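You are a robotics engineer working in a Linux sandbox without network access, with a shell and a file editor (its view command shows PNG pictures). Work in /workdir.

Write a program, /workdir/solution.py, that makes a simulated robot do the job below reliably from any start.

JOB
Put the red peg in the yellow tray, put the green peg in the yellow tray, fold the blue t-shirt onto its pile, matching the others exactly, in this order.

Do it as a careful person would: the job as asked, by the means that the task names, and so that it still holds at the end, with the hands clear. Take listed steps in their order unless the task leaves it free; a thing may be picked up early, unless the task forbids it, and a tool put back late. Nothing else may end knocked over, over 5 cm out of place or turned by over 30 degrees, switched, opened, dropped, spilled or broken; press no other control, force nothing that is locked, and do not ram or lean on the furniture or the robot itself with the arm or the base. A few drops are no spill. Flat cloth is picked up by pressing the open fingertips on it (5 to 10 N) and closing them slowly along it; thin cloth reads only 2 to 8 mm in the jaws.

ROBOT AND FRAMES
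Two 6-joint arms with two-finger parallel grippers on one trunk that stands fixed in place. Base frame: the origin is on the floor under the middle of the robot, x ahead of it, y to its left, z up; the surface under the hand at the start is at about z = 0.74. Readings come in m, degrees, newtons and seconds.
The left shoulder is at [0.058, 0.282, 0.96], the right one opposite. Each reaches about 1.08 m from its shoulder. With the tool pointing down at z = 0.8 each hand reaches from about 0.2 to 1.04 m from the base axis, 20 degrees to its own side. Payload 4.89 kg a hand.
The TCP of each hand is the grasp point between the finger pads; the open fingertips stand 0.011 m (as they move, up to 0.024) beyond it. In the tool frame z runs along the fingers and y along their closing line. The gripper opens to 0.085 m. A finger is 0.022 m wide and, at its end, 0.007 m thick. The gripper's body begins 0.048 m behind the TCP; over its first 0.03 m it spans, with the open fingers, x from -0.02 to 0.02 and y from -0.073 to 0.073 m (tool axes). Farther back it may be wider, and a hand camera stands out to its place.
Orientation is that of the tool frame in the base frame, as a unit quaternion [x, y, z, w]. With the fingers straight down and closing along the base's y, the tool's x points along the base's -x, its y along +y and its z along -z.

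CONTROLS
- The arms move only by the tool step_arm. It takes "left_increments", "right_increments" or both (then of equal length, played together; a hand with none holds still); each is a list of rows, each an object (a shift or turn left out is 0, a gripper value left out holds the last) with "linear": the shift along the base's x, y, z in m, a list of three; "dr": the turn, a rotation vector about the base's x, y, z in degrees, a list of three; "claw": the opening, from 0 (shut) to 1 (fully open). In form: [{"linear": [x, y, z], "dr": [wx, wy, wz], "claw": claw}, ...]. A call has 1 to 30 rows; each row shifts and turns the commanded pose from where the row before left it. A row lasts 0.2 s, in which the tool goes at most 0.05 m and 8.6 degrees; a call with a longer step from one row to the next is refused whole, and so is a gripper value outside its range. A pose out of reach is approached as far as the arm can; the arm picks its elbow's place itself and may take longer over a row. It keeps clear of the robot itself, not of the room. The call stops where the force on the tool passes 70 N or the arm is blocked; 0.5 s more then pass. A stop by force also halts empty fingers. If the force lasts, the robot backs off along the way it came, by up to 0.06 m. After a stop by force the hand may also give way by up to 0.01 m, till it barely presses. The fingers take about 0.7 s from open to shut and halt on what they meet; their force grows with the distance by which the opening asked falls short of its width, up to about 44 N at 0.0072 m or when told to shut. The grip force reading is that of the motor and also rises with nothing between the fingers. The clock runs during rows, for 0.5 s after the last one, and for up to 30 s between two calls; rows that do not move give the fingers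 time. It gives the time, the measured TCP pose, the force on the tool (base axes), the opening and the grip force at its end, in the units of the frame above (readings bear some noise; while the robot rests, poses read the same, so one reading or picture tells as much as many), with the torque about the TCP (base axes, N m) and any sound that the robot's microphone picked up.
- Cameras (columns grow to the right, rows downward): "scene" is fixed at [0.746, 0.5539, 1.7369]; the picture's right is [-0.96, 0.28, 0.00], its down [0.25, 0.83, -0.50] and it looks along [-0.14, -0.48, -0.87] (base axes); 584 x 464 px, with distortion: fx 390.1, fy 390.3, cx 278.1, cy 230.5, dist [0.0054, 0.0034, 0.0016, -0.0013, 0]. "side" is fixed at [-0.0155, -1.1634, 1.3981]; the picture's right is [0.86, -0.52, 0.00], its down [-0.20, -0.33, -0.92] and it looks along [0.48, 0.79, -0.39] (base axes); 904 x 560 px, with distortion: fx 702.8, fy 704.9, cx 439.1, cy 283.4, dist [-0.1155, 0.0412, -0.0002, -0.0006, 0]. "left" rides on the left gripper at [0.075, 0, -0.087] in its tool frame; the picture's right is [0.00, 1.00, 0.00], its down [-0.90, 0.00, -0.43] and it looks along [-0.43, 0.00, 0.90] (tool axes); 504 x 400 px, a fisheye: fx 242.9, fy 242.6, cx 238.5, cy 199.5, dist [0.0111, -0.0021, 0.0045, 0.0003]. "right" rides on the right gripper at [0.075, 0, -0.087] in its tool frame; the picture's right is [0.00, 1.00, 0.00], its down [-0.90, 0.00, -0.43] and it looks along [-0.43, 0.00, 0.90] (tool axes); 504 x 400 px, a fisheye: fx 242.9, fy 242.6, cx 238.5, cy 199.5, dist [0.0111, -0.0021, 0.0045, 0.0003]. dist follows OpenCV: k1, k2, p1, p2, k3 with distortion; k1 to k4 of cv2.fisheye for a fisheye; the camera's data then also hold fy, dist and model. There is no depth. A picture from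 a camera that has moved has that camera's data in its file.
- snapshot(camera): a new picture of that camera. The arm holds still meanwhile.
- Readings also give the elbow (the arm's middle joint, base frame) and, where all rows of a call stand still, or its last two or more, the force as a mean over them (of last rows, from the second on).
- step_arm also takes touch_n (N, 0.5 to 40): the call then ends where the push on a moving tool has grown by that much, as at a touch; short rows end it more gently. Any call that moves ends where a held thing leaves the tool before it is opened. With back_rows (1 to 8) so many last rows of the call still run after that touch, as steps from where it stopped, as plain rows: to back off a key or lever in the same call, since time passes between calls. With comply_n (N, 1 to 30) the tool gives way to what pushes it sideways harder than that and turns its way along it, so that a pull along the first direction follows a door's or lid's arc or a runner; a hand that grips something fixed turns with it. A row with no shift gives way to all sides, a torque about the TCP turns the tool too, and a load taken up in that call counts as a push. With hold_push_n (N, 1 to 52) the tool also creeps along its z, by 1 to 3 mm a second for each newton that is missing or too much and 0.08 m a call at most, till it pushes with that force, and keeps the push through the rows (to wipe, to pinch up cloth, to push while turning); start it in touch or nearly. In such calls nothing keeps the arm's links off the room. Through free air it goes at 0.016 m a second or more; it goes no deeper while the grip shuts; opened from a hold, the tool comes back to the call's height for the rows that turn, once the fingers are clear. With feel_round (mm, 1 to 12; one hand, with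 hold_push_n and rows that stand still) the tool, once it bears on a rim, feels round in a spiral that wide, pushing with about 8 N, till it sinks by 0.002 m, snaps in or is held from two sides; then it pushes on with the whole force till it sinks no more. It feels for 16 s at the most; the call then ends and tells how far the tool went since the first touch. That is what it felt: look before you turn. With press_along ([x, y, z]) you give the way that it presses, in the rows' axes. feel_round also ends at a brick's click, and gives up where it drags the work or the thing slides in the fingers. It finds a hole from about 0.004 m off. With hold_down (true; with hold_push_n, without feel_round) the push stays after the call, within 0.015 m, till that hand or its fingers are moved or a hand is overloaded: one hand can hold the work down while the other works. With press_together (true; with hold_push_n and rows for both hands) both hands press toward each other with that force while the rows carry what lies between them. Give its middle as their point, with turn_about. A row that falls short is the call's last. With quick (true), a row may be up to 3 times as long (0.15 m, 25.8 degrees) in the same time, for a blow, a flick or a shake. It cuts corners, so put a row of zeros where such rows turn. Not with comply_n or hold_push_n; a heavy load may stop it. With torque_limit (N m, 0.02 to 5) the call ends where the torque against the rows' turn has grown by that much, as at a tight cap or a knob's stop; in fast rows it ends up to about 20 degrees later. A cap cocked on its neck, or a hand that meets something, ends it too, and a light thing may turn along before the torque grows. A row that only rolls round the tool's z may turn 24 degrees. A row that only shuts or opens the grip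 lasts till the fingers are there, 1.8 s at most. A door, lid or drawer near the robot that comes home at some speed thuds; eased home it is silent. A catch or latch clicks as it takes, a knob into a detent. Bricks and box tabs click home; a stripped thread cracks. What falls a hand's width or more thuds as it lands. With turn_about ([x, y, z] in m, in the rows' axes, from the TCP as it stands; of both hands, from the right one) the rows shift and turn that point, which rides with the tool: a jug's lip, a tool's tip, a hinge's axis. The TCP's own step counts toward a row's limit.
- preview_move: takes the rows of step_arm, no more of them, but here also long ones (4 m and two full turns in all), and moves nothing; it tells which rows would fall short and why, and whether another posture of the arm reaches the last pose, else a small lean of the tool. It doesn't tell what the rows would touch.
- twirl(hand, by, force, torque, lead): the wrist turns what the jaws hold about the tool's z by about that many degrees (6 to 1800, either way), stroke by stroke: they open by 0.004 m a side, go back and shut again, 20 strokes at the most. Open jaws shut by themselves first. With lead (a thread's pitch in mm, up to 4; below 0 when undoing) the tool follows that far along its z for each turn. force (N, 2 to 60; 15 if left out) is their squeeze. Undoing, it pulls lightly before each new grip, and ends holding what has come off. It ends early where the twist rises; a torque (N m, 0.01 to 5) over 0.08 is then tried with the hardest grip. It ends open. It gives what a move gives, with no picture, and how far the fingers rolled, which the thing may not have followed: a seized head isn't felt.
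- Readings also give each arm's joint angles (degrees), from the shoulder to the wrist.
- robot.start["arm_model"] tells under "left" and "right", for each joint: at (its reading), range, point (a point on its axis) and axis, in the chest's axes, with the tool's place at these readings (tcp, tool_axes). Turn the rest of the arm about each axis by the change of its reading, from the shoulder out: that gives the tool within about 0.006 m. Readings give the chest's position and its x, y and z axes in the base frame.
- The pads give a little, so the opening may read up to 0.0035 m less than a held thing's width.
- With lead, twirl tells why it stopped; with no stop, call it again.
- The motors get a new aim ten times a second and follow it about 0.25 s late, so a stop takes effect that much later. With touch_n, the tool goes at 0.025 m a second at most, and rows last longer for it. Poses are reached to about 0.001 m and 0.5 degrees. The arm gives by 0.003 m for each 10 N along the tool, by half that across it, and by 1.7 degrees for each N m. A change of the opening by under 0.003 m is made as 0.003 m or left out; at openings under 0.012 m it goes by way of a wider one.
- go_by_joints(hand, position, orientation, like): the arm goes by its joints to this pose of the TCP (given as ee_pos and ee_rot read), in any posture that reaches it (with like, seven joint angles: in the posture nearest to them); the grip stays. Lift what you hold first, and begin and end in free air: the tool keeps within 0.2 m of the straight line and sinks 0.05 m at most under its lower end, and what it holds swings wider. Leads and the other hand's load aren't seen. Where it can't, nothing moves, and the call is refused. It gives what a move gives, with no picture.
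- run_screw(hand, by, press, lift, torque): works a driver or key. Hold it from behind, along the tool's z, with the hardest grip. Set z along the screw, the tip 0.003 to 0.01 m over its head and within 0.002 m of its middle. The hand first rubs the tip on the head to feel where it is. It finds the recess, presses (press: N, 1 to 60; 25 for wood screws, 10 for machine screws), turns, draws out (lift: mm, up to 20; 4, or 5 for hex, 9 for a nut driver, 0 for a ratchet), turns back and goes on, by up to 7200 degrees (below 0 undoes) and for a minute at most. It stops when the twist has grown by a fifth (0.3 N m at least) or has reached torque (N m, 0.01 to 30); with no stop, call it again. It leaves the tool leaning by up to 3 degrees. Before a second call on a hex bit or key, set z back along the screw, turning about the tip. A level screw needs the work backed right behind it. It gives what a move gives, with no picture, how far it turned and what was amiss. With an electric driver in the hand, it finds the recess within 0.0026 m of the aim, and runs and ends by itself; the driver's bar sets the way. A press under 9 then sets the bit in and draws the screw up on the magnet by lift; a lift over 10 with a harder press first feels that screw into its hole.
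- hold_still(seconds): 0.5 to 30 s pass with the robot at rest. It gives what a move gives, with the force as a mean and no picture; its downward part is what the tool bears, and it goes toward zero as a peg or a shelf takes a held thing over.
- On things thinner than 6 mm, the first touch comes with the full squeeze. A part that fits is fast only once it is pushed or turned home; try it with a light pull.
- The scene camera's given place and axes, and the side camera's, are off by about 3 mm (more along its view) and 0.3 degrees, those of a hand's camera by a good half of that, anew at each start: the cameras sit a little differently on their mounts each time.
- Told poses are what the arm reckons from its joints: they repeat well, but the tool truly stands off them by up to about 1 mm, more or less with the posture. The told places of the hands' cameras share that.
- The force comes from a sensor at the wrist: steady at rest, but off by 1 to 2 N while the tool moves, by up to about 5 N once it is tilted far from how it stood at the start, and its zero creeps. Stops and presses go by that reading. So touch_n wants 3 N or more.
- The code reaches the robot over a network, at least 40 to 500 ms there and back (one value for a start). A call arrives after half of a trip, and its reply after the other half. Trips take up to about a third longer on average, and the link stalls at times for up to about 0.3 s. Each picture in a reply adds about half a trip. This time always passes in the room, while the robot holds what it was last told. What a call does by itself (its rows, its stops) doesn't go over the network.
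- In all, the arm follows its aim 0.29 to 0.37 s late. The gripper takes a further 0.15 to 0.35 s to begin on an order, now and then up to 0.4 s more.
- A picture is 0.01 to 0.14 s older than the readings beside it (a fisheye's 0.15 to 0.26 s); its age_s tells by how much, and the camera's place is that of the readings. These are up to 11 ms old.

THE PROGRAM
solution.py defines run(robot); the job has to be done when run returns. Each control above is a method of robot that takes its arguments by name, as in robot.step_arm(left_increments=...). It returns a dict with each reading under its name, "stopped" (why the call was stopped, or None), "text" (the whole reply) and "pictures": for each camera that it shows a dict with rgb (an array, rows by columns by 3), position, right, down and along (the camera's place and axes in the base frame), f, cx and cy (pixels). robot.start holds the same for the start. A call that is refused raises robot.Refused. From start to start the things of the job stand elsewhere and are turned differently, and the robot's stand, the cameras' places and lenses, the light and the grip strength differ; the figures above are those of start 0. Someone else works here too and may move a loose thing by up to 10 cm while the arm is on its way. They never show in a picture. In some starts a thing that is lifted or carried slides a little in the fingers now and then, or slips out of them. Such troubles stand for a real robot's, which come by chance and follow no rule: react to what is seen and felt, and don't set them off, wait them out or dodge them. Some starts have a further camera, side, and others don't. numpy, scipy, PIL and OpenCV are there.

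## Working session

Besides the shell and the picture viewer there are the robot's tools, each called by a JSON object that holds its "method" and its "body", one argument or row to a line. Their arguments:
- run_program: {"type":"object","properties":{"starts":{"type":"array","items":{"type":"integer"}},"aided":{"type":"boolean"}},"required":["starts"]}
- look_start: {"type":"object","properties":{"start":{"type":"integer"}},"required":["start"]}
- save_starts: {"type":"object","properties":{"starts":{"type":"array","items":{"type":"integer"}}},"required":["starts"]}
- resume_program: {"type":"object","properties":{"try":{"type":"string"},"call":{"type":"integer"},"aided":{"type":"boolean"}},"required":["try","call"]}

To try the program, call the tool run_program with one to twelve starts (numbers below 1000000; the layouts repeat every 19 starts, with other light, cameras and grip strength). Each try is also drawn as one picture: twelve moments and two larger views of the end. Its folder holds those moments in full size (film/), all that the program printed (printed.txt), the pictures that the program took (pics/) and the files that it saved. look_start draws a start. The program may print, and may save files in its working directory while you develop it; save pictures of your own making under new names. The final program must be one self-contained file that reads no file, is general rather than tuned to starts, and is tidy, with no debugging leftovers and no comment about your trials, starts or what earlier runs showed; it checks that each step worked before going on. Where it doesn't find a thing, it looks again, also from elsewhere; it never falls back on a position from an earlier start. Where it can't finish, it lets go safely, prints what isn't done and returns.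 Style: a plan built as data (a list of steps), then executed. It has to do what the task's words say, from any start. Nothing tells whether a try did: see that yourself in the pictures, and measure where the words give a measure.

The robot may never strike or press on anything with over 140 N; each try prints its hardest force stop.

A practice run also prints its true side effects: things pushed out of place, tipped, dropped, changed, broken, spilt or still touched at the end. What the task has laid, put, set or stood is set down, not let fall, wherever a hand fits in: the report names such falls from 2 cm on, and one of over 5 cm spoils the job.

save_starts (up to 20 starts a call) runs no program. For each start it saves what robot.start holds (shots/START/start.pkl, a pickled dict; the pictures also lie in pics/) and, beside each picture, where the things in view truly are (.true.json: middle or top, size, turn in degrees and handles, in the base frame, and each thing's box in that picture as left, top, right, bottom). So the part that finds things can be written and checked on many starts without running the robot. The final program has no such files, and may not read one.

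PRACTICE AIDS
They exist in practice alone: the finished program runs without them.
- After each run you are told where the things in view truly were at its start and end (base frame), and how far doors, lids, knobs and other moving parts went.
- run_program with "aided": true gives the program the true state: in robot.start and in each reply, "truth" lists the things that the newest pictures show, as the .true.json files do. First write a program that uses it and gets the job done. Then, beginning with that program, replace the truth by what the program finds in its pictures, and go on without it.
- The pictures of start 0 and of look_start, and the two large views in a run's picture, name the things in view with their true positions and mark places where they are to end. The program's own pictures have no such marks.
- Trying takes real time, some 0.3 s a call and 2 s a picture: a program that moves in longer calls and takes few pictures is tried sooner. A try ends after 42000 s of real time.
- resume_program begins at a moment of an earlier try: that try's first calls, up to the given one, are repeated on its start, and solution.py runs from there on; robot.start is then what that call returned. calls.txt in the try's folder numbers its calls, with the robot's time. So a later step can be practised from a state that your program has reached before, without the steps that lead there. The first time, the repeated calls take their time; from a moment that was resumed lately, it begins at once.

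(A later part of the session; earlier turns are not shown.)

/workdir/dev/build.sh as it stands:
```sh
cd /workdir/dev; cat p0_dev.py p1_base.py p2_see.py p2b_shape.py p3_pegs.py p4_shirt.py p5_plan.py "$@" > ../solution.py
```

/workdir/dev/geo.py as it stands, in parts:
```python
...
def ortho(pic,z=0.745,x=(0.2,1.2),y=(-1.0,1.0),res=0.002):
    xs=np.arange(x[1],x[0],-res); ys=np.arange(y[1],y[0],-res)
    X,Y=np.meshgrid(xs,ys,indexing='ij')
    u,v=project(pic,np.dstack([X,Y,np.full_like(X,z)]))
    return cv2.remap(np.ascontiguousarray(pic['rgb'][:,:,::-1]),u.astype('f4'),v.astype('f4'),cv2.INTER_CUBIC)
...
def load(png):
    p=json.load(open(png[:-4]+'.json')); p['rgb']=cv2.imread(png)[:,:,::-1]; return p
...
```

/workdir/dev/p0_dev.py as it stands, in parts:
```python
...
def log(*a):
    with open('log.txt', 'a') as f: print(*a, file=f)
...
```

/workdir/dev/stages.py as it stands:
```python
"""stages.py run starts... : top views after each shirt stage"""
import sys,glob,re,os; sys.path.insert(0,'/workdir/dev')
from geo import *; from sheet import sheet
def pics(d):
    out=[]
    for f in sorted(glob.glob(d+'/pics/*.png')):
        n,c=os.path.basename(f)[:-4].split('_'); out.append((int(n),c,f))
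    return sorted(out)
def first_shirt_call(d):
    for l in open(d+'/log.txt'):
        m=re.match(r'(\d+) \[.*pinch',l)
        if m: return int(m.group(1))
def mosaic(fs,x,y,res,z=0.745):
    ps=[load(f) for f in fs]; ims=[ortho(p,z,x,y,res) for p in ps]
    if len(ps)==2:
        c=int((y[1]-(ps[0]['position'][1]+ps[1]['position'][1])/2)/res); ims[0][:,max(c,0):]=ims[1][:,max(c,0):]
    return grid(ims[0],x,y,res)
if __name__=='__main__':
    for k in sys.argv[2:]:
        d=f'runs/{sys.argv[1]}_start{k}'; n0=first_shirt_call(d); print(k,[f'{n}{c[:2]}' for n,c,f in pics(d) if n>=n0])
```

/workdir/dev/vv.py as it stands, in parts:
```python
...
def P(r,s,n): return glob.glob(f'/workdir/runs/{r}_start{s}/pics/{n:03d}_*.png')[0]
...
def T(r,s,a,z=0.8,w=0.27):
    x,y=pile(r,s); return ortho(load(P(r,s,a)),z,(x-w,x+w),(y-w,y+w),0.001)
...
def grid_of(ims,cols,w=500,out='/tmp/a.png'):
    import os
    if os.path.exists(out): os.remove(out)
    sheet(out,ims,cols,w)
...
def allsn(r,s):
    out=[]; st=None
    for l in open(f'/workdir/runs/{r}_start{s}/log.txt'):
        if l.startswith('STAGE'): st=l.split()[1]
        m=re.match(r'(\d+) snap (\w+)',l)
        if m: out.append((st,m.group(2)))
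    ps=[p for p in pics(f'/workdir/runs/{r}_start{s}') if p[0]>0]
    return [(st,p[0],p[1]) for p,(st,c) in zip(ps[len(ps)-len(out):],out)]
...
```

```bash
cd /workdir; cat dev/dry.py dev/kin.py dev/res.py; grep -v "^     T " runs/027_start24/log.txt | tail -40
```

```text
"""dry run: a fake robot that only integrates the rows and checks reach"""
import sys, pickle, json, numpy as np, importlib.util, os
from scipy.spatial.transform import Rotation as Rot
src=open('/workdir/solution.py').read(); os.chdir('/workdir/tmp'); G={'DRY':True}; exec(src,G); K={'np':np}; exec(open('/workdir/dev/kin.py').read(),K); G.update(joints=K['joints'],clearance=K['clearance']); sys.path.insert(0,'/workdir/dev'); from geo import load; import glob
NOISE=float(os.environ.get('NOISE',0))
class Fake:
    class Refused(Exception): pass
    def __init__(s,k):
        s.start=pickle.load(open(f'/workdir/shots/{k}/start.pkl','rb')); tr={}
        for c in ('scene','side','left','right'):
            for t in json.load(open(f'/workdir/shots/{k}/pics/000_{c}.true.json'))['things']: tr[(t['name'],t.get('centre',[0])[-1])]=t
        s.start['truth']=list(tr.values()); s.s=dict(s.start); s.n=0; s.k=k; s.YL=[t for t in s.start['truth'] if t['name']=='peg tray'][0]['top'][1]+1.19
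    def step_arm(s,**kw):
        r=dict(s.s); k=3 if kw.get('quick') else 1; H=('left','right')
        p={h:np.array(r[h+'_ee_pos']) for h in H}; q={h:Rot.from_quat(r[h+'_ee_rot']) for h in H}
        n=max(len(kw.get(h+'_increments',[])) for h in H); J={h:[] for h in H}; U={h:0 for h in H}; C=[]
        for i in range(n):
            for h in H:
                row=kw[h+'_increments'][i] if h+'_increments' in kw else {}
                l=np.array(row.get('linear',[0,0,0])); d=np.array(row.get('dr',[0,0,0]))
                assert np.linalg.norm(l)<=0.05*k+1e-9 and np.linalg.norm(d)<=8.6*k+1e-9,(l,d)
                p[h]=p[h]+l; q[h]=Rot.from_rotvec(np.radians(d))*q[h]; j,u=G['joints'](h,p[h],q[h]); U[h]=max(U[h],u); J[h].append(j)
            C.append(G['clearance']((p['left'],q['left']),(p['right'],q['right'])))
        msg=''
        for h in H:
            r[h+'_ee_pos']=p[h].tolist(); r[h+'_ee_rot']=q[h].as_quat().tolist()
            j=np.array(J[h]); j[:,5]=np.unwrap(j[:,5],period=360); lo=np.array([-170,-95,2,-66,15,-172]); hi=np.array([170,112,162,273,165,172])
            if U[h]>0.996 or (j<lo).any() or (j>hi).any(): msg+=f' {h} use {U[h]:.2f} {j.min(0).round()} {j.max(0).round()}'
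        c=min(C,key=lambda c:c[0]); y=max(c[2] for c in C)
        if c[0]<0.04: msg+=f' clear {c[0]:.3f} {int(c[1][0]),int(c[1][1])}'
        if y>s.YL-0.02: msg+=f' wall {y-s.YL:.3f}'
        r['text']=''; r['stopped']=None; r.update(left_grip_width=.004,right_grip_width=.004,left_finger_force=30,right_finger_force=30); r['t']+=0.2*n+0.7; s.n+=1
        if msg: print('  call',s.n,G['DEV'].get('stage'),sys._getframe(2).f_code.co_name,sys._getframe(3).f_lineno,msg)
        s.s=r; return r
    def snapshot(s,camera):
        s.s['t']+=0.15; s.n+=1; f=sorted(glob.glob(f'/workdir/runs/003_start{s.k}/pics/00[23]_{camera}.png'))
        return dict(s.s,pictures={camera:load(f[0])}) if f else dict(s.s,pictures=s.start['pictures'])
    def hold_still(s,seconds): s.s['t']+=seconds; s.n+=1; return s.s
import cv2
def thing(job,name): return [t for t in job.arms.robot.start['truth'] if t['name']==name]
ST={}
def DRY_SURVEY(job):
    G['overview'](job,(0,0)); T=thing(job,'peg tray')[0]['top']; job.table=G['Table'](T[0]-.48,T[0]+.27,T[1]+1.19,T[1]-.41)
    job.pile=G['Box']((T[0]-.265,([t['centre'][1] for t in thing(job,'folded blue t-shirt')]+[T[1]])[0]),2,(.35,.275)); job.pile_home=job.pile.origin; ST.clear(); ST['s']='heap'
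def follow(name,after):
    f=G[name]
    def g(job): f(job); ST['s']=after(ST['s'])
    g.__name__=name; G[name]=g
    for i,st in enumerate(G['PLAN']):
        if st.action is f: G['PLAN'][i]=st._replace(action=g)
follow('open_heap',lambda s:'flat'); follow('turn_over',lambda s:'down' if s=='flat' else 'flat')
follow('fold_first_side',lambda s:'one'); follow('fold_second_side',lambda s:'strip'); follow('fold_in_half',lambda s:'bundle')
def DRY_PRINT(): return None if ST['s']=='down' else ST.get('mark',np.zeros(2))
def DRY_TOP(job,poly=None):
    top=G['Top']([],.74); st=ST['s']; X0=job.table.near; Fr=G['Frame']; U=G['UPPER_OUTLINE']
    def shirt(fr,left,right,hem=.654):
        half=np.vstack([U,[(-.24,.225),(-.654,.235)]]); P=np.vstack([half*[1,-1],half[::-1]]); 
        Q=[]
        for a,b in zip(P,np.roll(P,-1,0)): Q+=list(np.linspace(a,b,20))
        Q=np.array(Q); Q[:,1]=Q[:,1].clip(-right,left); Q[:,0]=Q[:,0].clip(-hem,1); return fr.origin+Q@fr.axes
    Y=G['neck_y'](job)-.015; x3=max(X0+.025,.41)+.145; H=90+NOISE
    if poly is None:
        if st=='heap':
            sh=thing(job,'blue t-shirt')[0]; N=np.array(sh['neck'][:2]); poly=shirt(Fr(N,G['heading_of'](np.array(sh['own_corners'][3][:2])-N)-109.7),1,.19,.33)
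        elif st in ('flat','down'): poly=shirt(Fr((max(X0,.37)+.2,Y),H),.215,1)
        elif st=='one': poly=shirt(Fr((x3,Y),H),.14,1)
        elif st=='strip': poly=shirt(Fr((x3,Y),H),.135,.135)
        else:
            f=job.hem; poly=[f.point(-.06,-.14),f.point(-.06,.14),f.point(.29,.14),f.point(.29,-.14)]; ST['mark']=f.point(.29-.346+.216)
    m=np.zeros(top.seen.shape,np.uint8); cv2.fillPoly(m,[np.round((np.array(poly)-top.low)/top.cell).astype('i4')[:,::-1]],1); top.cloth=m>0; return top
G['DRY_PRINT']=DRY_PRINT; G['see_pile']=lambda job:job.pile
if os.environ.get('INJ'): G['V0']['inject']=None; G['VARIANTS'].update({k:dict(inject=os.environ['INJ'].split(';')) for k in range(19)})
G.update(DRY_SURVEY=DRY_SURVEY,DRY_TOP=DRY_TOP)
for k in sys.argv[1:]:
    f=Fake(int(k)); print('start',k); G['run'](f); print('  t',round(f.s['t'],1))
def chain(hand, pos, rot):
    m = 1.0 if hand == 'left' else -1.0
    R = rot.as_matrix(); z = R[:, 2]; base = np.array([0.06, 0.42 * m, 0.96]); pos = np.asarray(pos, float)
    w = pos - 0.242 * z - base
    r = np.hypot(w[0], w[1])
    head = np.arctan2(w[1], w[0]) + m * np.arcsin(min(0.134 / r, 1))
    out = np.array([np.cos(head), np.sin(head), 0]); lat = np.array([-out[1], out[0], 0])
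    a = np.cross(z, lat); a /= np.linalg.norm(a)
    v = w - 0.1 * a; d = np.hypot(v @ out, v[2]); use = d / 0.817
    el = np.arccos(np.clip((d * d - 0.425 ** 2 - 0.392 ** 2) / (2 * 0.425 * 0.392), -1, 1))
    sh = np.arctan2(v @ out, v[2]) - np.arctan2(0.392 * np.sin(el), 0.425 + 0.392 * np.cos(el))
    w1 = sh + el - np.arctan2(-a[2], a @ out)
    w2 = np.arccos(-m * z @ lat)
    w3 = -m * np.arctan2(R[:, 1] @ a, -R[:, 0] @ a)
    inn = -m * lat; E = base + 0.425 * (np.sin(sh) * out + np.cos(sh) * np.array([0, 0, 1.0])); V = base + v; W = base + w
    caps = [(base, base + 0.16 * inn, 0.062), (base + 0.138 * inn, E + 0.138 * inn, 0.052), (E + 0.15 * inn, E + 0.01 * inn, 0.06),
            (E + 0.007 * inn, V - 0.127 * inn, 0.042), (V - 0.15 * inn, V, 0.042), (V - 0.025 * a, W, 0.042), (W - 0.025 * z, pos - 0.09 * z, 0.045),
            (pos - 0.09 * z, pos, 0.025), (pos - 0.1 * z, pos - 0.095 * z + 0.085 * R[:, 0], 0.025)]
    return np.degrees([-m * head, sh, el, w1, w2, w3]), use, caps
def joints(hand, pos, rot):
    return chain(hand, pos, rot)[:2]
def beads(caps):
    t = np.linspace(0, 1, 12)[:, None]
    return np.vstack([a + t * (b - a) for a, b, r in caps]), np.repeat([c[2] for c in caps], 12)
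def clearance(L, R):
    p, r = beads(chain('left', *L)[2]); q, s = beads(chain('right', *R)[2])
    d = np.linalg.norm(p[:, None] - q[None], axis=2) - r[:, None] - s[None]
    i, j = np.unravel_index(d.argmin(), d.shape)
    return d.min(), (i // 12, j // 12), (p[:, 1] + r).max()
"""res.py run starts: strip, bundle, final + log lines"""
from vv import *
r=sys.argv[1]; ims=[]; fin=[]
for s in sys.argv[2:]:
    a=allsn(r,s); i=[k for k,x in enumerate(a) if x[0]=='fold_in_half'][-1]
    n=[x[1] for x in a[i+1:] if x[2]=='right'][0]
    im=ortho(load(P(r,s,n)),0.76,(0.33,0.81),(-0.36,0.12),0.001); cv2.putText(im,f'{r}/{s}',(5,25),0,0.8,(0,0,255),2); ims.append(im)
    n=[x[1] for x in a if x[2]=='right'][-1]
    im=T(r,s,n,0.79,0.24); cv2.putText(im,f'{r}/{s}',(5,25),0,0.8,(0,0,255),2); fin.append(im)
    print('==',s); os.system(f"grep -E '^   (flat|one side|strip|bundle|neck by|on pile|SETBACK|SHORT|slide|push)' /workdir/runs/{r}_start{s}/log.txt | cut -c1-260")
grid_of(ims,3,600,'/tmp/b.png'); grid_of(fin,3,600)
STAGE check_half_fold
109 [overview<search<look_at_shirt] t=212.2 rows=15 wall=29 stop=None | l [0.597, 0.299, 1.33] F [0.1, -0.7, 0.2] w 0.0852 ff 0.0 | r [0.6, -0.281, 1.33] F [-0.1, 0.5, 0.1] w 0.0852 ff 0.1
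110 snap left
111 snap right
   bundle [0.552 0.041] -88.1 hem [ 0.296 -0.002] lengths [0.318, 0.346, 0.344, 0.359, 0.34] widths [[-0.144, 0.141], [-0.141, 0.141], [-0.143, 0.142], [-0.142, 0.142], [-0.143, 0.143]]
   neck by print [ 0.344 -0.009]
STAGE slide_bundle
   slide 0.0
STAGE bring_pile_near
   push 0.0
STAGE lay_on_pile
112 [overview<search<look_at_shirt] t=213.5 rows=1 wall=2 stop=None | l [0.598, 0.299, 1.33] F [0.0, -0.7, 0.2] w 0.0852 ff 0.0 | r [0.6, -0.281, 1.33] F [0.2, 0.3, 0.2] w 0.0852 ff 0.1
113 snap left
114 snap right
   pile Box([0.5101, -0.5093], 5.2, [0.3542, 0.2793]) -> Box([0.5128, -0.5087], 5.0, [0.3562, 0.2791])
   grip left [ 0.682 -0.224  0.763] [ -88.   14. -119.]
      left overhang 0.01 opening 0.058
   grip right [ 0.437 -0.236  0.762] [-88.   7.   2.]
      right overhang 0.005 opening 0.055
115 [carry<take_cloth<lay_on_pile] t=218.6 rows=16 wall=13 stop=None | l [0.679, -0.224, 0.804] F [1.2, -0.5, -0.4] w 0.058 ff 0.0 | r [0.437, -0.237, 0.803] F [-0.8, 0.5, 1.2] w 0.0552 ff 0.1
116 [carry<take_cloth<lay_on_pile] t=219.9 rows=3 wall=34 stop=None | l [0.679, -0.224, 0.766] F [0.4, 0.3, 3.3] w 0.0584 ff 1.4 | r [0.438, -0.237, 0.764] F [-1.4, -0.2, 6.4] w 0.0552 ff 1.4
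117 [take_cloth<lay_on_pile] t=225.2 rows=11 wall=350 stop=None | l [0.663, -0.224, 0.772] F [0.4, 0.8, 6.9] w 0.0104 ff 31.6 | r [0.453, -0.236, 0.769] F [-0.2, 0.6, 7.5] w 0.0072 ff 19.5
118 [carry<lay_on_pile] t=229.0 rows=11 wall=241 stop=None | l [0.653, -0.052, 1.142] F [-0.1, -0.9, -1.2] w 0.0096 ff 29.1 | r [0.452, -0.059, 1.141] F [0.8, 0.0, -0.3] w 0.0068 ff 17.8
119 [carry<lay_on_pile] t=232.6 rows=15 wall=225 stop=stopped in row 15 (left hand): the arm was blocked (arm near the other arm); the commanded pose is now the measured one | l [0.353, -0.378, 1.124] F [0.6, -3.6, -0.2] w 0.0092 ff 27.7 | r [0.343, -0.589, 1.122] F [0.3, 2.1, -1.2] w 0.0068 ff 18.1
   SHORT 0.053 left joints allow a turn about the tool's z of: [230.0, -120.0] / right joints allow a turn about the tool's z of: [220.0, -120.0]
   SETBACK lay the shirt on the pile the arms did not get where they had to
120 [let_go_safely] t=234.7 rows=8 wall=139 stop=None | l [0.354, -0.376, 0.895] F [0.4, -3.5, -0.9] w 0.0092 ff 27.1 | r [0.344, -0.588, 0.884] F [0.3, 2.8, 0.3] w 0.0068 ff 17.4
   SHORT 0.074 left hand out of reach, approached as far as the arm can: row 7 (row 7: the arm would meet the other arm; short by 0.037 m and 0.0 degrees) / right hand out of reach, approached as far as the arm can: row 7 (row 7: the arm would meet the other arm; short by 0.025 m and 0.0 degrees) / left joints allow a turn about the tool's z of: [0.0, -120.0] / right joints allow a turn about the tool's z of: [0
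121 [release<let_go_safely] t=236.6 rows=3 wall=105 stop=None | l [0.346, -0.351, 0.964] F [0.8, -0.8, -0.6] w 0.0404 ff 0.0 | r [0.344, -0.589, 0.954] F [-0.3, 0.1, -0.4] w 0.04 ff 0.1
STAGE check_half_fold
122 [overview<search<look_at_shirt] t=240.7 rows=17 wall=31 stop=None | l [0.6, 0.3, 1.33] F [-0.3, -0.4, 0.5] w 0.0852 ff 0.1 | r [0.598, -0.279, 1.33] F [-0.2, -0.2, -0.1] w 0.0852 ff 0.1
123 snap left
124 snap right
125 [overview<search<look_at_shirt] t=242.5 rows=4 wall=5 stop=None | l [0.651, 0.129, 1.33] F [0.6, -0.9, -0.1] w 0.0852 ff 0.0 | r [0.649, -0.45, 1.329] F [0.7, 0.7, -0.5] w 0.0852 ff 0.0
126 snap left
127 snap right
128 [overview<search<look_at_shirt] t=244.7 rows=6 wall=7 stop=None | l [0.49, 0.33, 1.329] F [0.4, -0.8, -0.1] w 0.0852 ff 0.1 | r [0.489, -0.25, 1.33] F [0.3, -0.1, -0.2] w 0.0852 ff 0.1
129 snap left
130 snap right
   SETBACK check the half fold cannot see the shirt
```

```bash
cd /workdir; ls runs/027_start24 | head -20; sed -n '118,123p' runs/027_start24/calls.txt | cut -c1-600; grep -l "near the other arm\|meet the other arm\|meet the" runs/*/log.txt; grep -h "meet the\|near the" runs/*/log.txt | cut -c1-260 | head -30
```

```text
calls.txt
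film
film.png
log.txt
pics
printed.txt
solution.py
118 229.0 s step_arm
119 232.6 s step_arm
120 234.7 s step_arm
121 236.6 s step_arm
122 240.7 s step_arm
123 240.7 s snapshot
runs/022_start7/log.txt
runs/027_start24/log.txt
   SHORT 0.501 right hand out of reach, approached as far as the arm can: row 10 (row 10: the arm would meet the other arm; short by 0.037 m and 0.0 degrees) / left joints allow a turn about the tool's z of: [70.0, -270.0] / right joints allow a turn about the
   SHORT 0.065 left hand out of reach, approached as far as the arm can: row 7 (row 7: the arm would meet the other arm; short by 0.026 m and 0.0 degrees) / left joints allow a turn about the tool's z of: [70.0, -270.0] / right joints allow a turn about the to
119 [carry<lay_on_pile] t=232.6 rows=15 wall=225 stop=stopped in row 15 (left hand): the arm was blocked (arm near the other arm); the commanded pose is now the measured one | l [0.353, -0.378, 1.124] F [0.6, -3.6, -0.2] w 0.0092 ff 27.7 | r [0.343, -0.589, 1.
   SHORT 0.074 left hand out of reach, approached as far as the arm can: row 7 (row 7: the arm would meet the other arm; short by 0.037 m and 0.0 degrees) / right hand out of reach, approached as far as the arm can: row 7 (row 7: the arm would meet the other a
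```

```bash
cd /workdir; cat dev/p3_pegs.py; cat dev/vv.py; cat dev/air.sh
```

```text
# ---------------------------------------------------------------- the workplace

class Job:
    """The arms and what is known of the workplace."""

    def __init__(self, robot):
        self.arms = Arms(robot)
        self.pictures = []  # the latest overview
        self.table = self.tray = self.pile = self.pile_home = None
        self.shirt = self.frame = self.grips = None  # what the latest check found
        self.hem = self.hem_corners = self.hem_sides = self.halves = None  # of the shirt once it is folded in half


def hover(hand, point, z, yaw, opening=None):
    pos = at(point, z)
    return Aim(pos, leaned(hand, pos, yaw), opening)


def overview(job, shift):
    """Raise both open hands over the table and take a picture with each."""
    job.arms.move({hand: [hover(hand, np.add(spot, shift), 1.33, 0.0, 1.0)]
                   for hand, spot in zip(HANDS, ((0.57, 0.25), (0.57, -0.33)))})
    job.pictures = [job.arms.picture(hand) for hand in HANDS]
    if "DRY" in globals() and job.table: return DRY_TOP(job)  # dev
    return Top(job.pictures, TABLE + 0.005)


def search(job, what, finder, first=(0.0, 0.0)):
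    """What the finder makes of an overview, taken from further places if it finds nothing."""
    for shift in (first, (0.08, -0.12), (-0.08, 0.08)):
        found = finder(overview(job, shift))
        if found is not None:
            return found
    raise Unfinished("cannot see " + what)


def survey(job):
    def workplace(top):
        found = (find_table(top), find_tray(Top(job.pictures, TABLE + TRAY_RIM / 2)),
                 find_pile(Top(job.pictures, PILE_TOP - 0.012)))
        return found if all(found) else None

    job.table, job.tray, job.pile = search(job, "the table with the tray and the pile", workplace)
    job.pile_home = job.pile.origin
    log("survey", np.round(job.table, 3), job.tray, job.pile)  # dev


# ---------------------------------------------------------------- the pegs

PEG_MIDDLE = 0.009
TRAY_FLOOR, TRAY_RIM = 0.004, 0.03
PILE_TOP = TABLE + 0.039
PEG_OPENING = 0.046
OVER_TABLE, OVER_RIM, OVER_CLOTH = 0.028, 0.043, 0.075  # heights at which a peg is carried


def peg_grip(point, floor, yaw, lean):
    """The tool pose that holds a peg lying on the floor at point, along the heading yaw."""
    rot = tool(yaw, lean, yaw)
    tilt = np.radians(abs(lean))
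    z = floor + 0.003 + TIPS * np.cos(tilt) + 0.011 * np.sin(tilt)
    return at(point - 0.015 * rot.apply([0, 0, 1])[:2], z), rot


def peg_lean(hand, point, yaw, leans=(0, 10, -10, 20, -20)):
    """The least lean along the peg with which the hand can take it and lift it, or None."""
    for lean in leans:
        pos, rot = peg_grip(point, TABLE, yaw, lean)
        if reaches(hand, pos + [0, 0, 0.03], rot):
            return lean
    return None


def aim_at_peg(job, hand, colour, peg):
    """Bring the open hand over the peg until a close look finds it where it was expected."""
    for _ in range(4):
        job.arms.go(hand, hover(hand, peg.origin, TABLE + 0.17, peg.heading, 1.0))
        top = Top.around([job.arms.picture(hand)], TABLE + PEG_MIDDLE, peg.origin, 0.17)
        seen = find_peg(top, colour, job.table)
        log("   peg", colour, peg, "->", seen)  # dev
        if seen is None:
            break
        if length(seen.origin - peg.origin) < 0.02 and abs(wrap(seen.heading - peg.heading, 180)) < 20:
            return Box(seen.origin, peg.heading + wrap(seen.heading - peg.heading, 180), seen.size), top
        peg = seen
    return None, None


def free_grip(top, peg, colour):
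    """How far from the peg's middle to grip it so that the fingers meet nothing else."""
    others = top.colour["blue"] | top.colour["green" if colour == "red" else "red"]
    along, across = np.abs(peg.local(top.xy[others])[:, 1]) < PEG_OPENING / 2 + 0.009, peg.local(top.xy[others])[:, 0]
    offsets = sorted(np.linspace(-0.036, 0.036, 13), key=abs)
    return min(offsets, key=lambda offset: max(20, np.sum(along & (np.abs(across - offset) < 0.012))))


def draw_peg_near(job, hand, peg):
    """Press the shut fingertips on a peg that lies too far away to be gripped, and draw it toward the arm."""
    arms = job.arms
    aim = hold(hand, at(peg.origin, TABLE + PEG_MIDDLE), 90 if hand == "left" else -90)
    arms.go(hand, Aim(aim.pos + [0, 0, 0.04], aim.rot, 0.0))
    arms.go(hand, Aim(aim.pos), touch_n=4)
    near = arms.pos[hand] + at(0.14 * way(heading_of(arm_base(hand) - aim.pos)), 0)
    arms.go(hand, Aim(near), Aim(near + [0, 0, 0.1]), step=0.025)


def take_peg(job, hand, colour, peg):
    """Grip the peg. Gives the heading and lean of the grip, or None if the peg is not held."""
    arms = job.arms
    peg, top = aim_at_peg(job, hand, colour, peg)
    lean = peg and peg_lean(hand, peg.origin, peg.heading)
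    if lean is None:
        if peg:
            draw_peg_near(job, hand, peg)
        return None
    offset = free_grip(top, peg, colour)
    pos, rot = peg_grip(peg.point(offset), TABLE, peg.heading, lean)
    arms.go(hand, Aim(pos + [0, 0, 0.045], rot, claw(PEG_OPENING)))
    arms.go(hand, Aim(pos), touch_n=5)
    arms.go(hand, Aim(claw=0.0))
    held = holds_peg(job, hand)
    if held and abs(offset) < 0.015:
        return peg.heading, lean
    if held:
        arms.go(hand, Aim(arms.pos[hand] + np.append(np.sign(offset) * 0.07 * way(peg.heading), 0.001)), step=0.02)
    let_go(job, hand, PEG_OPENING)
    return None


def let_go(job, hand, opening):
    arms = job.arms
    arms.go(hand, Aim(claw=claw(opening)))
    back = arms.pos[hand] - 0.06 * arms.rot[hand].apply([0, 0, 1])
    arms.go(hand, Aim(back), hover(hand, back, TABLE + 0.19, 0.0, 1.0))


def holds_peg(job, hand):
    return 0.008 < job.arms.width(hand) < 0.03 and "left the tool" not in (job.arms.reading["stopped"] or "")


def carry_peg(job, hand, point, yaw, lean, height):
    """Carry the held peg this high over the table to point. True if it is still held."""
    arms = job.arms
    pos, rot = peg_grip(point, TABLE + height, yaw, lean)
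    arms.go(hand, Aim(at(arms.pos[hand], pos[2])), Aim(pos, rot), step=0.03)
    return holds_peg(job, hand)


def put_peg_down(job, hand, point, floor, yaw, lean, height):
    """Carry the peg to point and set it on the floor there, unless it slips out on the way."""
    if holds_peg(job, hand) and carry_peg(job, hand, point, yaw, lean, height):
        pos, rot = peg_grip(point, floor, yaw, lean)
        job.arms.go(hand, Aim(pos - [0, 0, 0.002], rot), touch_n=4)
    let_go(job, hand, job.arms.width(hand) + 0.012)


def crosses(top, clearance, start, end):
    """Whether the straight way from start to end comes close to cloth."""
    line = np.linspace(start[:2], end[:2], 30)
    return top.sample(clearance, line).min() < 0.04


def hand_over_spot(job, top, colour, peg, lean):
    """A bare spot that both hands reach, with the heading in which the peg is to lie there."""
    to_cloth = top.distance_to(top.cloth)
    taken = top.cloth | top.colour["yellow"] | top.colour["green" if colour == "red" else "red"]
    room = top.distance_to(taken)
    spots = []
    for x in np.arange(job.table.near + 0.06, job.table.far - 0.12, 0.025):
        for y in np.arange(-0.2, job.table.left - 0.22, 0.025):
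            spot = np.array([x, y])
            if top.sample(room, spot) < 0.07:
                continue
            yaw = heading_of(at(spot, 0) - arm_base("right"))
            next_lean = peg_lean("right", spot, yaw)
            if next_lean is not None and peg_lean("left", spot, yaw, [lean]) is not None:
                detours = crosses(top, to_cloth, peg, spot) + 2 * crosses(top, to_cloth, spot, job.tray.origin)
                spots.append((detours + 0.01 * abs(next_lean) + length(spot - job.tray.origin), x, y, yaw))
    if not spots:
        raise Unfinished("there is no bare spot to pass the peg on")
    _, x, y, yaw = min(spots)
    return np.array([x, y]), yaw


def pass_peg_on(job, top, colour, lean):
    """The left hand lays its peg where the right hand reaches it."""
    start = job.arms.pos["left"]
    spot, yaw = hand_over_spot(job, top, colour, start, lean)
    log("   spot", spot, yaw)  # dev
    height = OVER_CLOTH if crosses(top, top.distance_to(top.cloth), start, spot) else OVER_TABLE
    put_peg_down(job, "left", spot, TABLE, yaw, lean, height)


def tray_in_place(job, lean):
    """Hold the peg just past the tray and look whether the tray still stands where it was seen."""
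    pos = peg_grip(job.tray.origin + [0.065, 0.0], TABLE + OVER_RIM, 0.0, lean)[0]
    job.arms.go("right", Aim(pos, leaned("right", pos, 0.0, lean)), step=0.03)
    top = Top.around([job.arms.picture("right")], TABLE + TRAY_RIM - 0.005, job.tray.origin, 0.25, 0.002)
    parts = top.patches(top.colour["yellow"] & ~top.cloth, 0.003)
    log("   tray", job.tray, "->", [(Box.tightest(top.xy[p]), job.tray.holds(top.xy[p], 0.012).mean()) for p in parts])  # dev
    return bool(parts) and job.tray.holds(top.xy[parts[0]], 0.012).mean() > 0.9


def lay_peg_in_tray(job, top, colour, yaw, lean):
    """The right hand lays its peg in the free half of the tray, or back again if the tray has gone."""
    place, floor = job.arms.pos["right"][:2], TABLE
    beside = job.tray.origin + [0.02, 0.14]
    height = OVER_CLOTH if crosses(top, top.distance_to(top.cloth), place, beside) else OVER_RIM
    if carry_peg(job, "right", beside, 0.0, lean, height) and tray_in_place(job, lean):
        other = find_peg(top, "green" if colour == "red" else "red", job.table)
        halves = [job.tray.point(side * 0.024) for side in (-1, 1)]
        place = max(halves, key=lambda half: length(half - other.origin) if other else 0)
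        floor, height, yaw = TABLE + TRAY_FLOOR, OVER_RIM, wrap(job.tray.heading + 90, 180)
    put_peg_down(job, "right", place, floor, yaw, lean, height)


def put_peg_in_tray(job, colour):
    def peg_and_tray(top):
        found = top, find_peg(top, colour, job.table), find_tray(Top(job.pictures, TABLE + TRAY_RIM / 2))
        return found if all(found) else None

    for _ in range(9):
        top, peg, job.tray = search(job, f"the {colour} peg and the tray", peg_and_tray)
        if job.tray.holds([peg.point(end * 0.025) for end in (-1, 1)]).all():
            return
        hand = "left" if peg_lean("right", peg.origin, peg.heading) is None else "right"
        grip = take_peg(job, hand, colour, peg)
        if grip and hand == "left":
            pass_peg_on(job, top, colour, grip[1])
        elif grip:
            lay_peg_in_tray(job, top, colour, *grip)
    raise Unfinished(f"the {colour} peg would not go into the tray")


import sys; sys.path.insert(0,'/workdir/dev')
from stages import *
def P(r,s,n): return glob.glob(f'/workdir/runs/{r}_start{s}/pics/{n:03d}_*.png')[0]
def M(r,s,a): return mosaic([P(r,s,a),P(r,s,a+1)],(0.25,1.15),(-0.35,0.55),0.002)
def pile(r,s):
    for l in open(f'/workdir/runs/{r}_start{s}/log.txt'):
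        if l.startswith('survey'): return [float(v) for v in re.findall(r'Box\(\[(.*?)\]',l)[1].split(',')]
def T(r,s,a,z=0.8,w=0.27):
    x,y=pile(r,s); return ortho(load(P(r,s,a)),z,(x-w,x+w),(y-w,y+w),0.001)
def B(r,s,a): return ortho(load(P(r,s,a)),0.765,(0.33,0.87),(-0.38,0.16),0.001)
def S(r,s,a,c=None,w=170):
    p=load(P(r,s,a))
    if c is None: c=(*pile(r,s),0.82)
    u,v=project(p,np.array(c)); im=cv2.copyMakeBorder(cv2.imread(P(r,s,a)),400,400,400,400,0)
    return im[int(v)+400-w:int(v)+400+w,int(u)+400-w:int(u)+400+w]
def snaps(r,s,stage):
    """(number, camera) of the pictures taken in a stage"""
    on=False; calls=[]; allc=[]
    for l in open(f'/workdir/runs/{r}_start{s}/log.txt'):
        if l.startswith('STAGE'): on=l.split()[1]==stage
        m=re.match(r'(\d+) snap (\w+)',l)
        if m: allc.append((on,m.group(2)))
    ps=[p for p in pics(f'/workdir/runs/{r}_start{s}') if p[0]>0]
    ps=ps[len(ps)-len(allc):]
    return [(p[0],p[1]) for p,(o,c) in zip(ps,allc) if o]
def grid_of(ims,cols,w=500,out='/tmp/a.png'):
    import os
    if os.path.exists(out): os.remove(out)
    sheet(out,ims,cols,w)
def stage_tops(r,s,stages=('fold_first_side','fold_second_side','fold_in_half'),x=(0.28,1.05),y=(-0.35,0.55)):
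    out=[]
    for st in stages:
        sn=snaps(r,s,st)
        out.append(mosaic([P(r,s,sn[0][0]),P(r,s,sn[1][0])],x,y,0.0015) if len(sn)>1 else np.zeros((513,600,3),'u1'))
    return out
def allsn(r,s):
    out=[]; st=None
    for l in open(f'/workdir/runs/{r}_start{s}/log.txt'):
        if l.startswith('STAGE'): st=l.split()[1]
        m=re.match(r'(\d+) snap (\w+)',l)
        if m: out.append((st,m.group(2)))
    ps=[p for p in pics(f'/workdir/runs/{r}_start{s}') if p[0]>0]
    return [(st,p[0],p[1]) for p,(st,c) in zip(ps[len(ps)-len(out):],out)]
def looks(r,s,skip=('pegs','survey')):
    a=allsn(r,s); return [(x[0],x[1]) for x,y in zip(a,a[1:]) if x[2]=='left' and y[2]=='right' and x[0] not in skip]
def TOP(r,s,n,x=(0.28,1.05),y=(-0.35,0.55)): return mosaic([P(r,s,n),P(r,s,n+1)],x,y,0.0015)
# air.sh exp : builds a solution that makes all shirt moves 8 cm above the table on made-up outlines
cd /workdir/dev
python3 - "$1" <<'P'
import sys
d=open('dry.py').read(); top=d[d.index('def thing('):d.index('def DRY_SURVEY')]+d[d.index('def DRY_TOP'):d.index('G.update(DRY_SURVEY')]
open('/workdir/tmp/air.py','w').write(open(sys.argv[1]).read()+'\nDRY=1\nG=globals()\n'+top+'''
def peek(*a): pass
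def DRY_SURVEY(job):
    global TABLE, PILE_TOP, NOISE
    survey(job); TABLE+=.08; PILE_TOP+=.08
    NOISE=(int(job.arms.robot.start['left_ee_pos'][0]*1e4)%3-1)*4
    job.arms.picture=lambda c: job.pictures[0]
''')
P
sh build.sh ../tmp/air.py
```

```bash
cd /workdir; cat > dev/res.py <<'EOF'
"""res.py run starts: bundle (/tmp/b.png), final (/tmp/a.png) + log lines"""
from vv import *
r=sys.argv[1]; ims=[]; fin=[]
for s in sys.argv[2:]:
    a=allsn(r,s)
    n=[x[1] for x in a if x[0]=='check_half_fold' and x[2]=='right']
    if n:
        im=ortho(load(P(r,s,n[0])),0.76,(0.33,0.81),(-0.36,0.12),0.001); cv2.putText(im,f'{r}/{s}',(5,25),0,0.8,(0,0,255),2); ims.append(im)
    n=[x[1] for x in a if x[2]=='right'][-1]
    im=T(r,s,n,0.79,0.24); cv2.putText(im,f'{r}/{s}',(5,25),0,0.8,(0,0,255),2); fin.append(im)
    print('==',s,flush=True); os.system(f"grep -E '^   (flat|one side|strip|bundle|neck by|on pile|SETBACK|SHORT|slide|push|pile)' /workdir/runs/{r}_start{s}/log.txt | cut -c1-260")
grid_of(ims,3,600,'/tmp/b.png'); grid_of(fin,3,600)
EOF
cd dev; python3 -u res.py 027 26 28 29 30 35
```

```text
== 26
   SHORT 0.002 right joints allow a turn about the tool's z of: [190.0, -150.0]
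   SHORT 0.001 left joints allow a turn about the tool's z of: [220.0, -120.0]
   SHORT 0.002 right joints allow a turn about the tool's z of: [190.0, -150.0]
   SHORT 0.001 right joints allow a turn about the tool's z of: [260.0, -80.0]
   flat [0.568 0.382] 88.8 0.94 side 88.8 [-0.65  -0.237] 0.303 [0.56024796 0.16658   ]
   one side [0.557 0.407] 89.5 0.92 fold 89.0 [ 0.001 -0.135] sleeve [-0.161 -0.174] corner [-0.628 -0.077] 0.265
   strip [0.567 0.4  ] 89.0 0.94 89.7 [-0.    -0.001] edges [[0.135, 0.138, 0.14, 0.14, 0.139, 0.139, 0.139, 0.139, 0.138, 0.141, 0.143, 0.142], [0.139, 0.139, 0.139, 0.139, 0.14, 0.14, 0.14, 0.138, 0.138, 0.136, 0.139, 0.139]]
   bundle [0.562 0.033] -90.4 hem [0.288 0.003] lengths [0.315, 0.345, 0.336, 0.354, 0.322] widths [[-0.142, 0.139], [-0.139, 0.142], [-0.141, 0.143], [-0.141, 0.141], [-0.143, 0.139]]
   neck by print [ 0.341 -0.005]
   slide 0.0
   push 0.0
   pile Box([0.5641, -0.5672], 1.0, [0.3495, 0.2753]) -> Box([0.5651, -0.5652], 0.0, [0.35, 0.276])
   on pile Box([0.5651, -0.5652], 0.0, [0.35, 0.276]) [-0.176 -0.156] [0.181 0.152] neck [ 0.164 -0.005] Box([0.5681, -0.5675], 0.0, [0.357, 0.3075]) fill 0.893
== 28
   SHORT 0.002 left joints allow a turn about the tool's z of: [220.0, -120.0]
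   SHORT 0.002 right joints allow a turn about the tool's z of: [190.0, -150.0]
   SHORT 0.04 right joints allow a turn about the tool's z of: [260.0, -90.0]
   flat [0.564 0.391] 90.6 0.93 side 90.0 [-0.655 -0.229] 0.314 [0.5619332  0.17608581]
   one side [0.554 0.406] 89.3 0.91 fold 90.0 [-0.002 -0.141] sleeve [-0.171 -0.175] corner [-0.63  -0.068] 0.262
   strip [0.559 0.401] 88.4 0.92 90.6 [-0.    -0.004] edges [[0.141, 0.142, 0.144, 0.142, 0.14, 0.139, 0.139, 0.137, 0.138, 0.138, 0.139, 0.137], [0.141, 0.143, 0.142, 0.142, 0.141, 0.14, 0.142, 0.139, 0.139, 0.138, 0.138, 0.137]]
   bundle [0.555 0.037] -87.9 hem [ 0.287 -0.002] lengths [0.317, 0.338, 0.338, 0.358, 0.329] widths [[-0.144, 0.138], [-0.142, 0.143], [-0.141, 0.146], [-0.14, 0.141], [-0.142, 0.137]]
   neck by print [ 0.345 -0.007]
   slide 0.0
   push 0.0
   pile Box([0.5546, -0.5206], 3.1, [0.3495, 0.2765]) -> Box([0.5551, -0.5204], 2.7, [0.3506, 0.2774])
   on pile Box([0.5551, -0.5204], 2.7, [0.3506, 0.2774]) [-0.181 -0.15 ] [0.183 0.145] neck [ 0.164 -0.004] Box([0.5562, -0.5226], 2.7, [0.3646, 0.2955]) fill 0.916
== 29
   SHORT 0.002 left joints allow a turn about the tool's z of: [220.0, -120.0]
   SHORT 0.002 right joints allow a turn about the tool's z of: [180.0, -160.0]
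   SHORT 0.002 right joints allow a turn about the tool's z of: [180.0, -160.0]
   SHORT 0.042 right joints allow a turn about the tool's z of: [250.0, -90.0]
   flat [0.567 0.423] 84.8 0.93 side 83.5 [-0.643 -0.228] 0.291 [0.53968674 0.2065374 ]
   one side [0.553 0.459] 89.1 0.95 fold 90.0 [-0.002 -0.138] sleeve [-0.167 -0.178] corner [-0.627 -0.068] 0.263
   strip [0.561 0.455] 87.9 0.96 90.8 [-0.    -0.006] edges [[0.145, 0.143, 0.141, 0.139, 0.14, 0.141, 0.139, 0.14, 0.14, 0.144, 0.142, 0.143], [0.142, 0.141, 0.14, 0.142, 0.141, 0.143, 0.143, 0.142, 0.141, 0.14, 0.137, 0.136]]
   bundle [0.552 0.089] -85.9 hem [ 0.292 -0.009] lengths [0.324, 0.341, 0.341, 0.358, 0.323] widths [[-0.143, 0.144], [-0.143, 0.144], [-0.144, 0.146], [-0.145, 0.145], [-0.149, 0.146]]
   neck by print [ 0.333 -0.008]
   slide 0.0
   push 0.0
   pile Box([0.5628, -0.4307], 2.1, [0.35, 0.2781]) -> Box([0.5644, -0.4276], 0.5, [0.3517, 0.2764])
   on pile Box([0.5644, -0.4276], 0.5, [0.3517, 0.2764]) [-0.177 -0.156] [0.182 0.153] neck [ 0.163 -0.006] Box([0.5668, -0.4289], 0.5, [0.3599, 0.3084]) fill 0.924
== 30
   SHORT 0.002 left joints allow a turn about the tool's z of: [220.0, -120.0]
   SHORT 0.003 right joints allow a turn about the tool's z of: [190.0, -160.0]
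   SHORT 0.035 right joints allow a turn about the tool's z of: [260.0, -90.0]
   flat [0.565 0.391] 89.6 0.92 side 90.8 [-0.647 -0.242] 0.313 [0.556755   0.17296933]
   one side [0.544 0.398] 90.1 0.93 fold 90.4 [-0.001 -0.139] sleeve [-0.165 -0.179] corner [-0.628 -0.075] 0.264
   strip [0.551 0.393] 89.4 0.92 91.2 [-0.    -0.006] edges [[0.133, 0.132, 0.138, 0.139, 0.137, 0.136, 0.134, 0.135, 0.136, 0.14, 0.141, 0.14], [0.131, 0.13, 0.134, 0.135, 0.137, 0.141, 0.14, 0.139, 0.138, 0.137, 0.136, 0.137]]
   bundle [0.549 0.021] -86.7 hem [ 0.28  -0.006] lengths [0.317, 0.341, 0.332, 0.351, 0.326] widths [[-0.142, 0.14], [-0.141, 0.139], [-0.139, 0.139], [-0.139, 0.14], [-0.139, 0.14]]
   neck by print [ 0.338 -0.003]
   slide 0.0
   push 0.0
   pile Box([0.5087, -0.5275], 0.0, [0.3475, 0.275]) -> Box([0.5098, -0.5295], 0.0, [0.35, 0.276])
   on pile Box([0.5098, -0.5295], 0.0, [0.35, 0.276]) [-0.179 -0.142] [0.177 0.15 ] neck [0.161 0.003] Box([0.509, -0.5258], 0.0, [0.3555, 0.2925]) fill 0.919
== 35
   SHORT 0.002 right joints allow a turn about the tool's z of: [190.0, -150.0]
   SHORT 0.001 left joints allow a turn about the tool's z of: [220.0, -120.0]
   SHORT 0.003 right joints allow a turn about the tool's z of: [190.0, -150.0]
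   SHORT 0.036 right joints allow a turn about the tool's z of: [260.0, -90.0]
   flat [0.611 0.381] 88.4 0.92 side 87.6 [-0.651 -0.229] 0.303 [0.5896231  0.16397004]
   one side [0.554 0.393] 89.4 0.95 fold 90.9 [-0.004 -0.15 ] sleeve [-0.175 -0.184] corner [-0.638 -0.068] 0.266
   strip [0.563 0.391] 89.3 0.92 91.0 [-0.    -0.013] edges [[0.135, 0.136, 0.135, 0.138, 0.139, 0.142, 0.141, 0.139, 0.138, 0.136, 0.137, 0.135], [0.134, 0.138, 0.137, 0.138, 0.138, 0.139, 0.138, 0.14, 0.139, 0.138, 0.14, 0.141]]
   bundle [0.552 0.029] -88.0 hem [ 0.295 -0.001] lengths [0.324, 0.335, 0.337, 0.347, 0.326] widths [[-0.136, 0.138], [-0.139, 0.138], [-0.138, 0.136], [-0.137, 0.137], [-0.136, 0.138]]
   neck by print [0.342 0.004]
   slide 0.0
   push 0.04
   pile Box([0.6082, -0.5198], 3.1, [0.3473, 0.2741]) -> Box([0.6064, -0.5229], 4.3, [0.3478, 0.2743])
   on pile Box([0.6064, -0.5748], 4.3, [0.3478, 0.2743]) [-0.176 -0.135] [0.178 0.163] neck [0.166 0.022] Box([0.6065, -0.5605], 4.3, [0.3542, 0.2977]) fill 0.899
```

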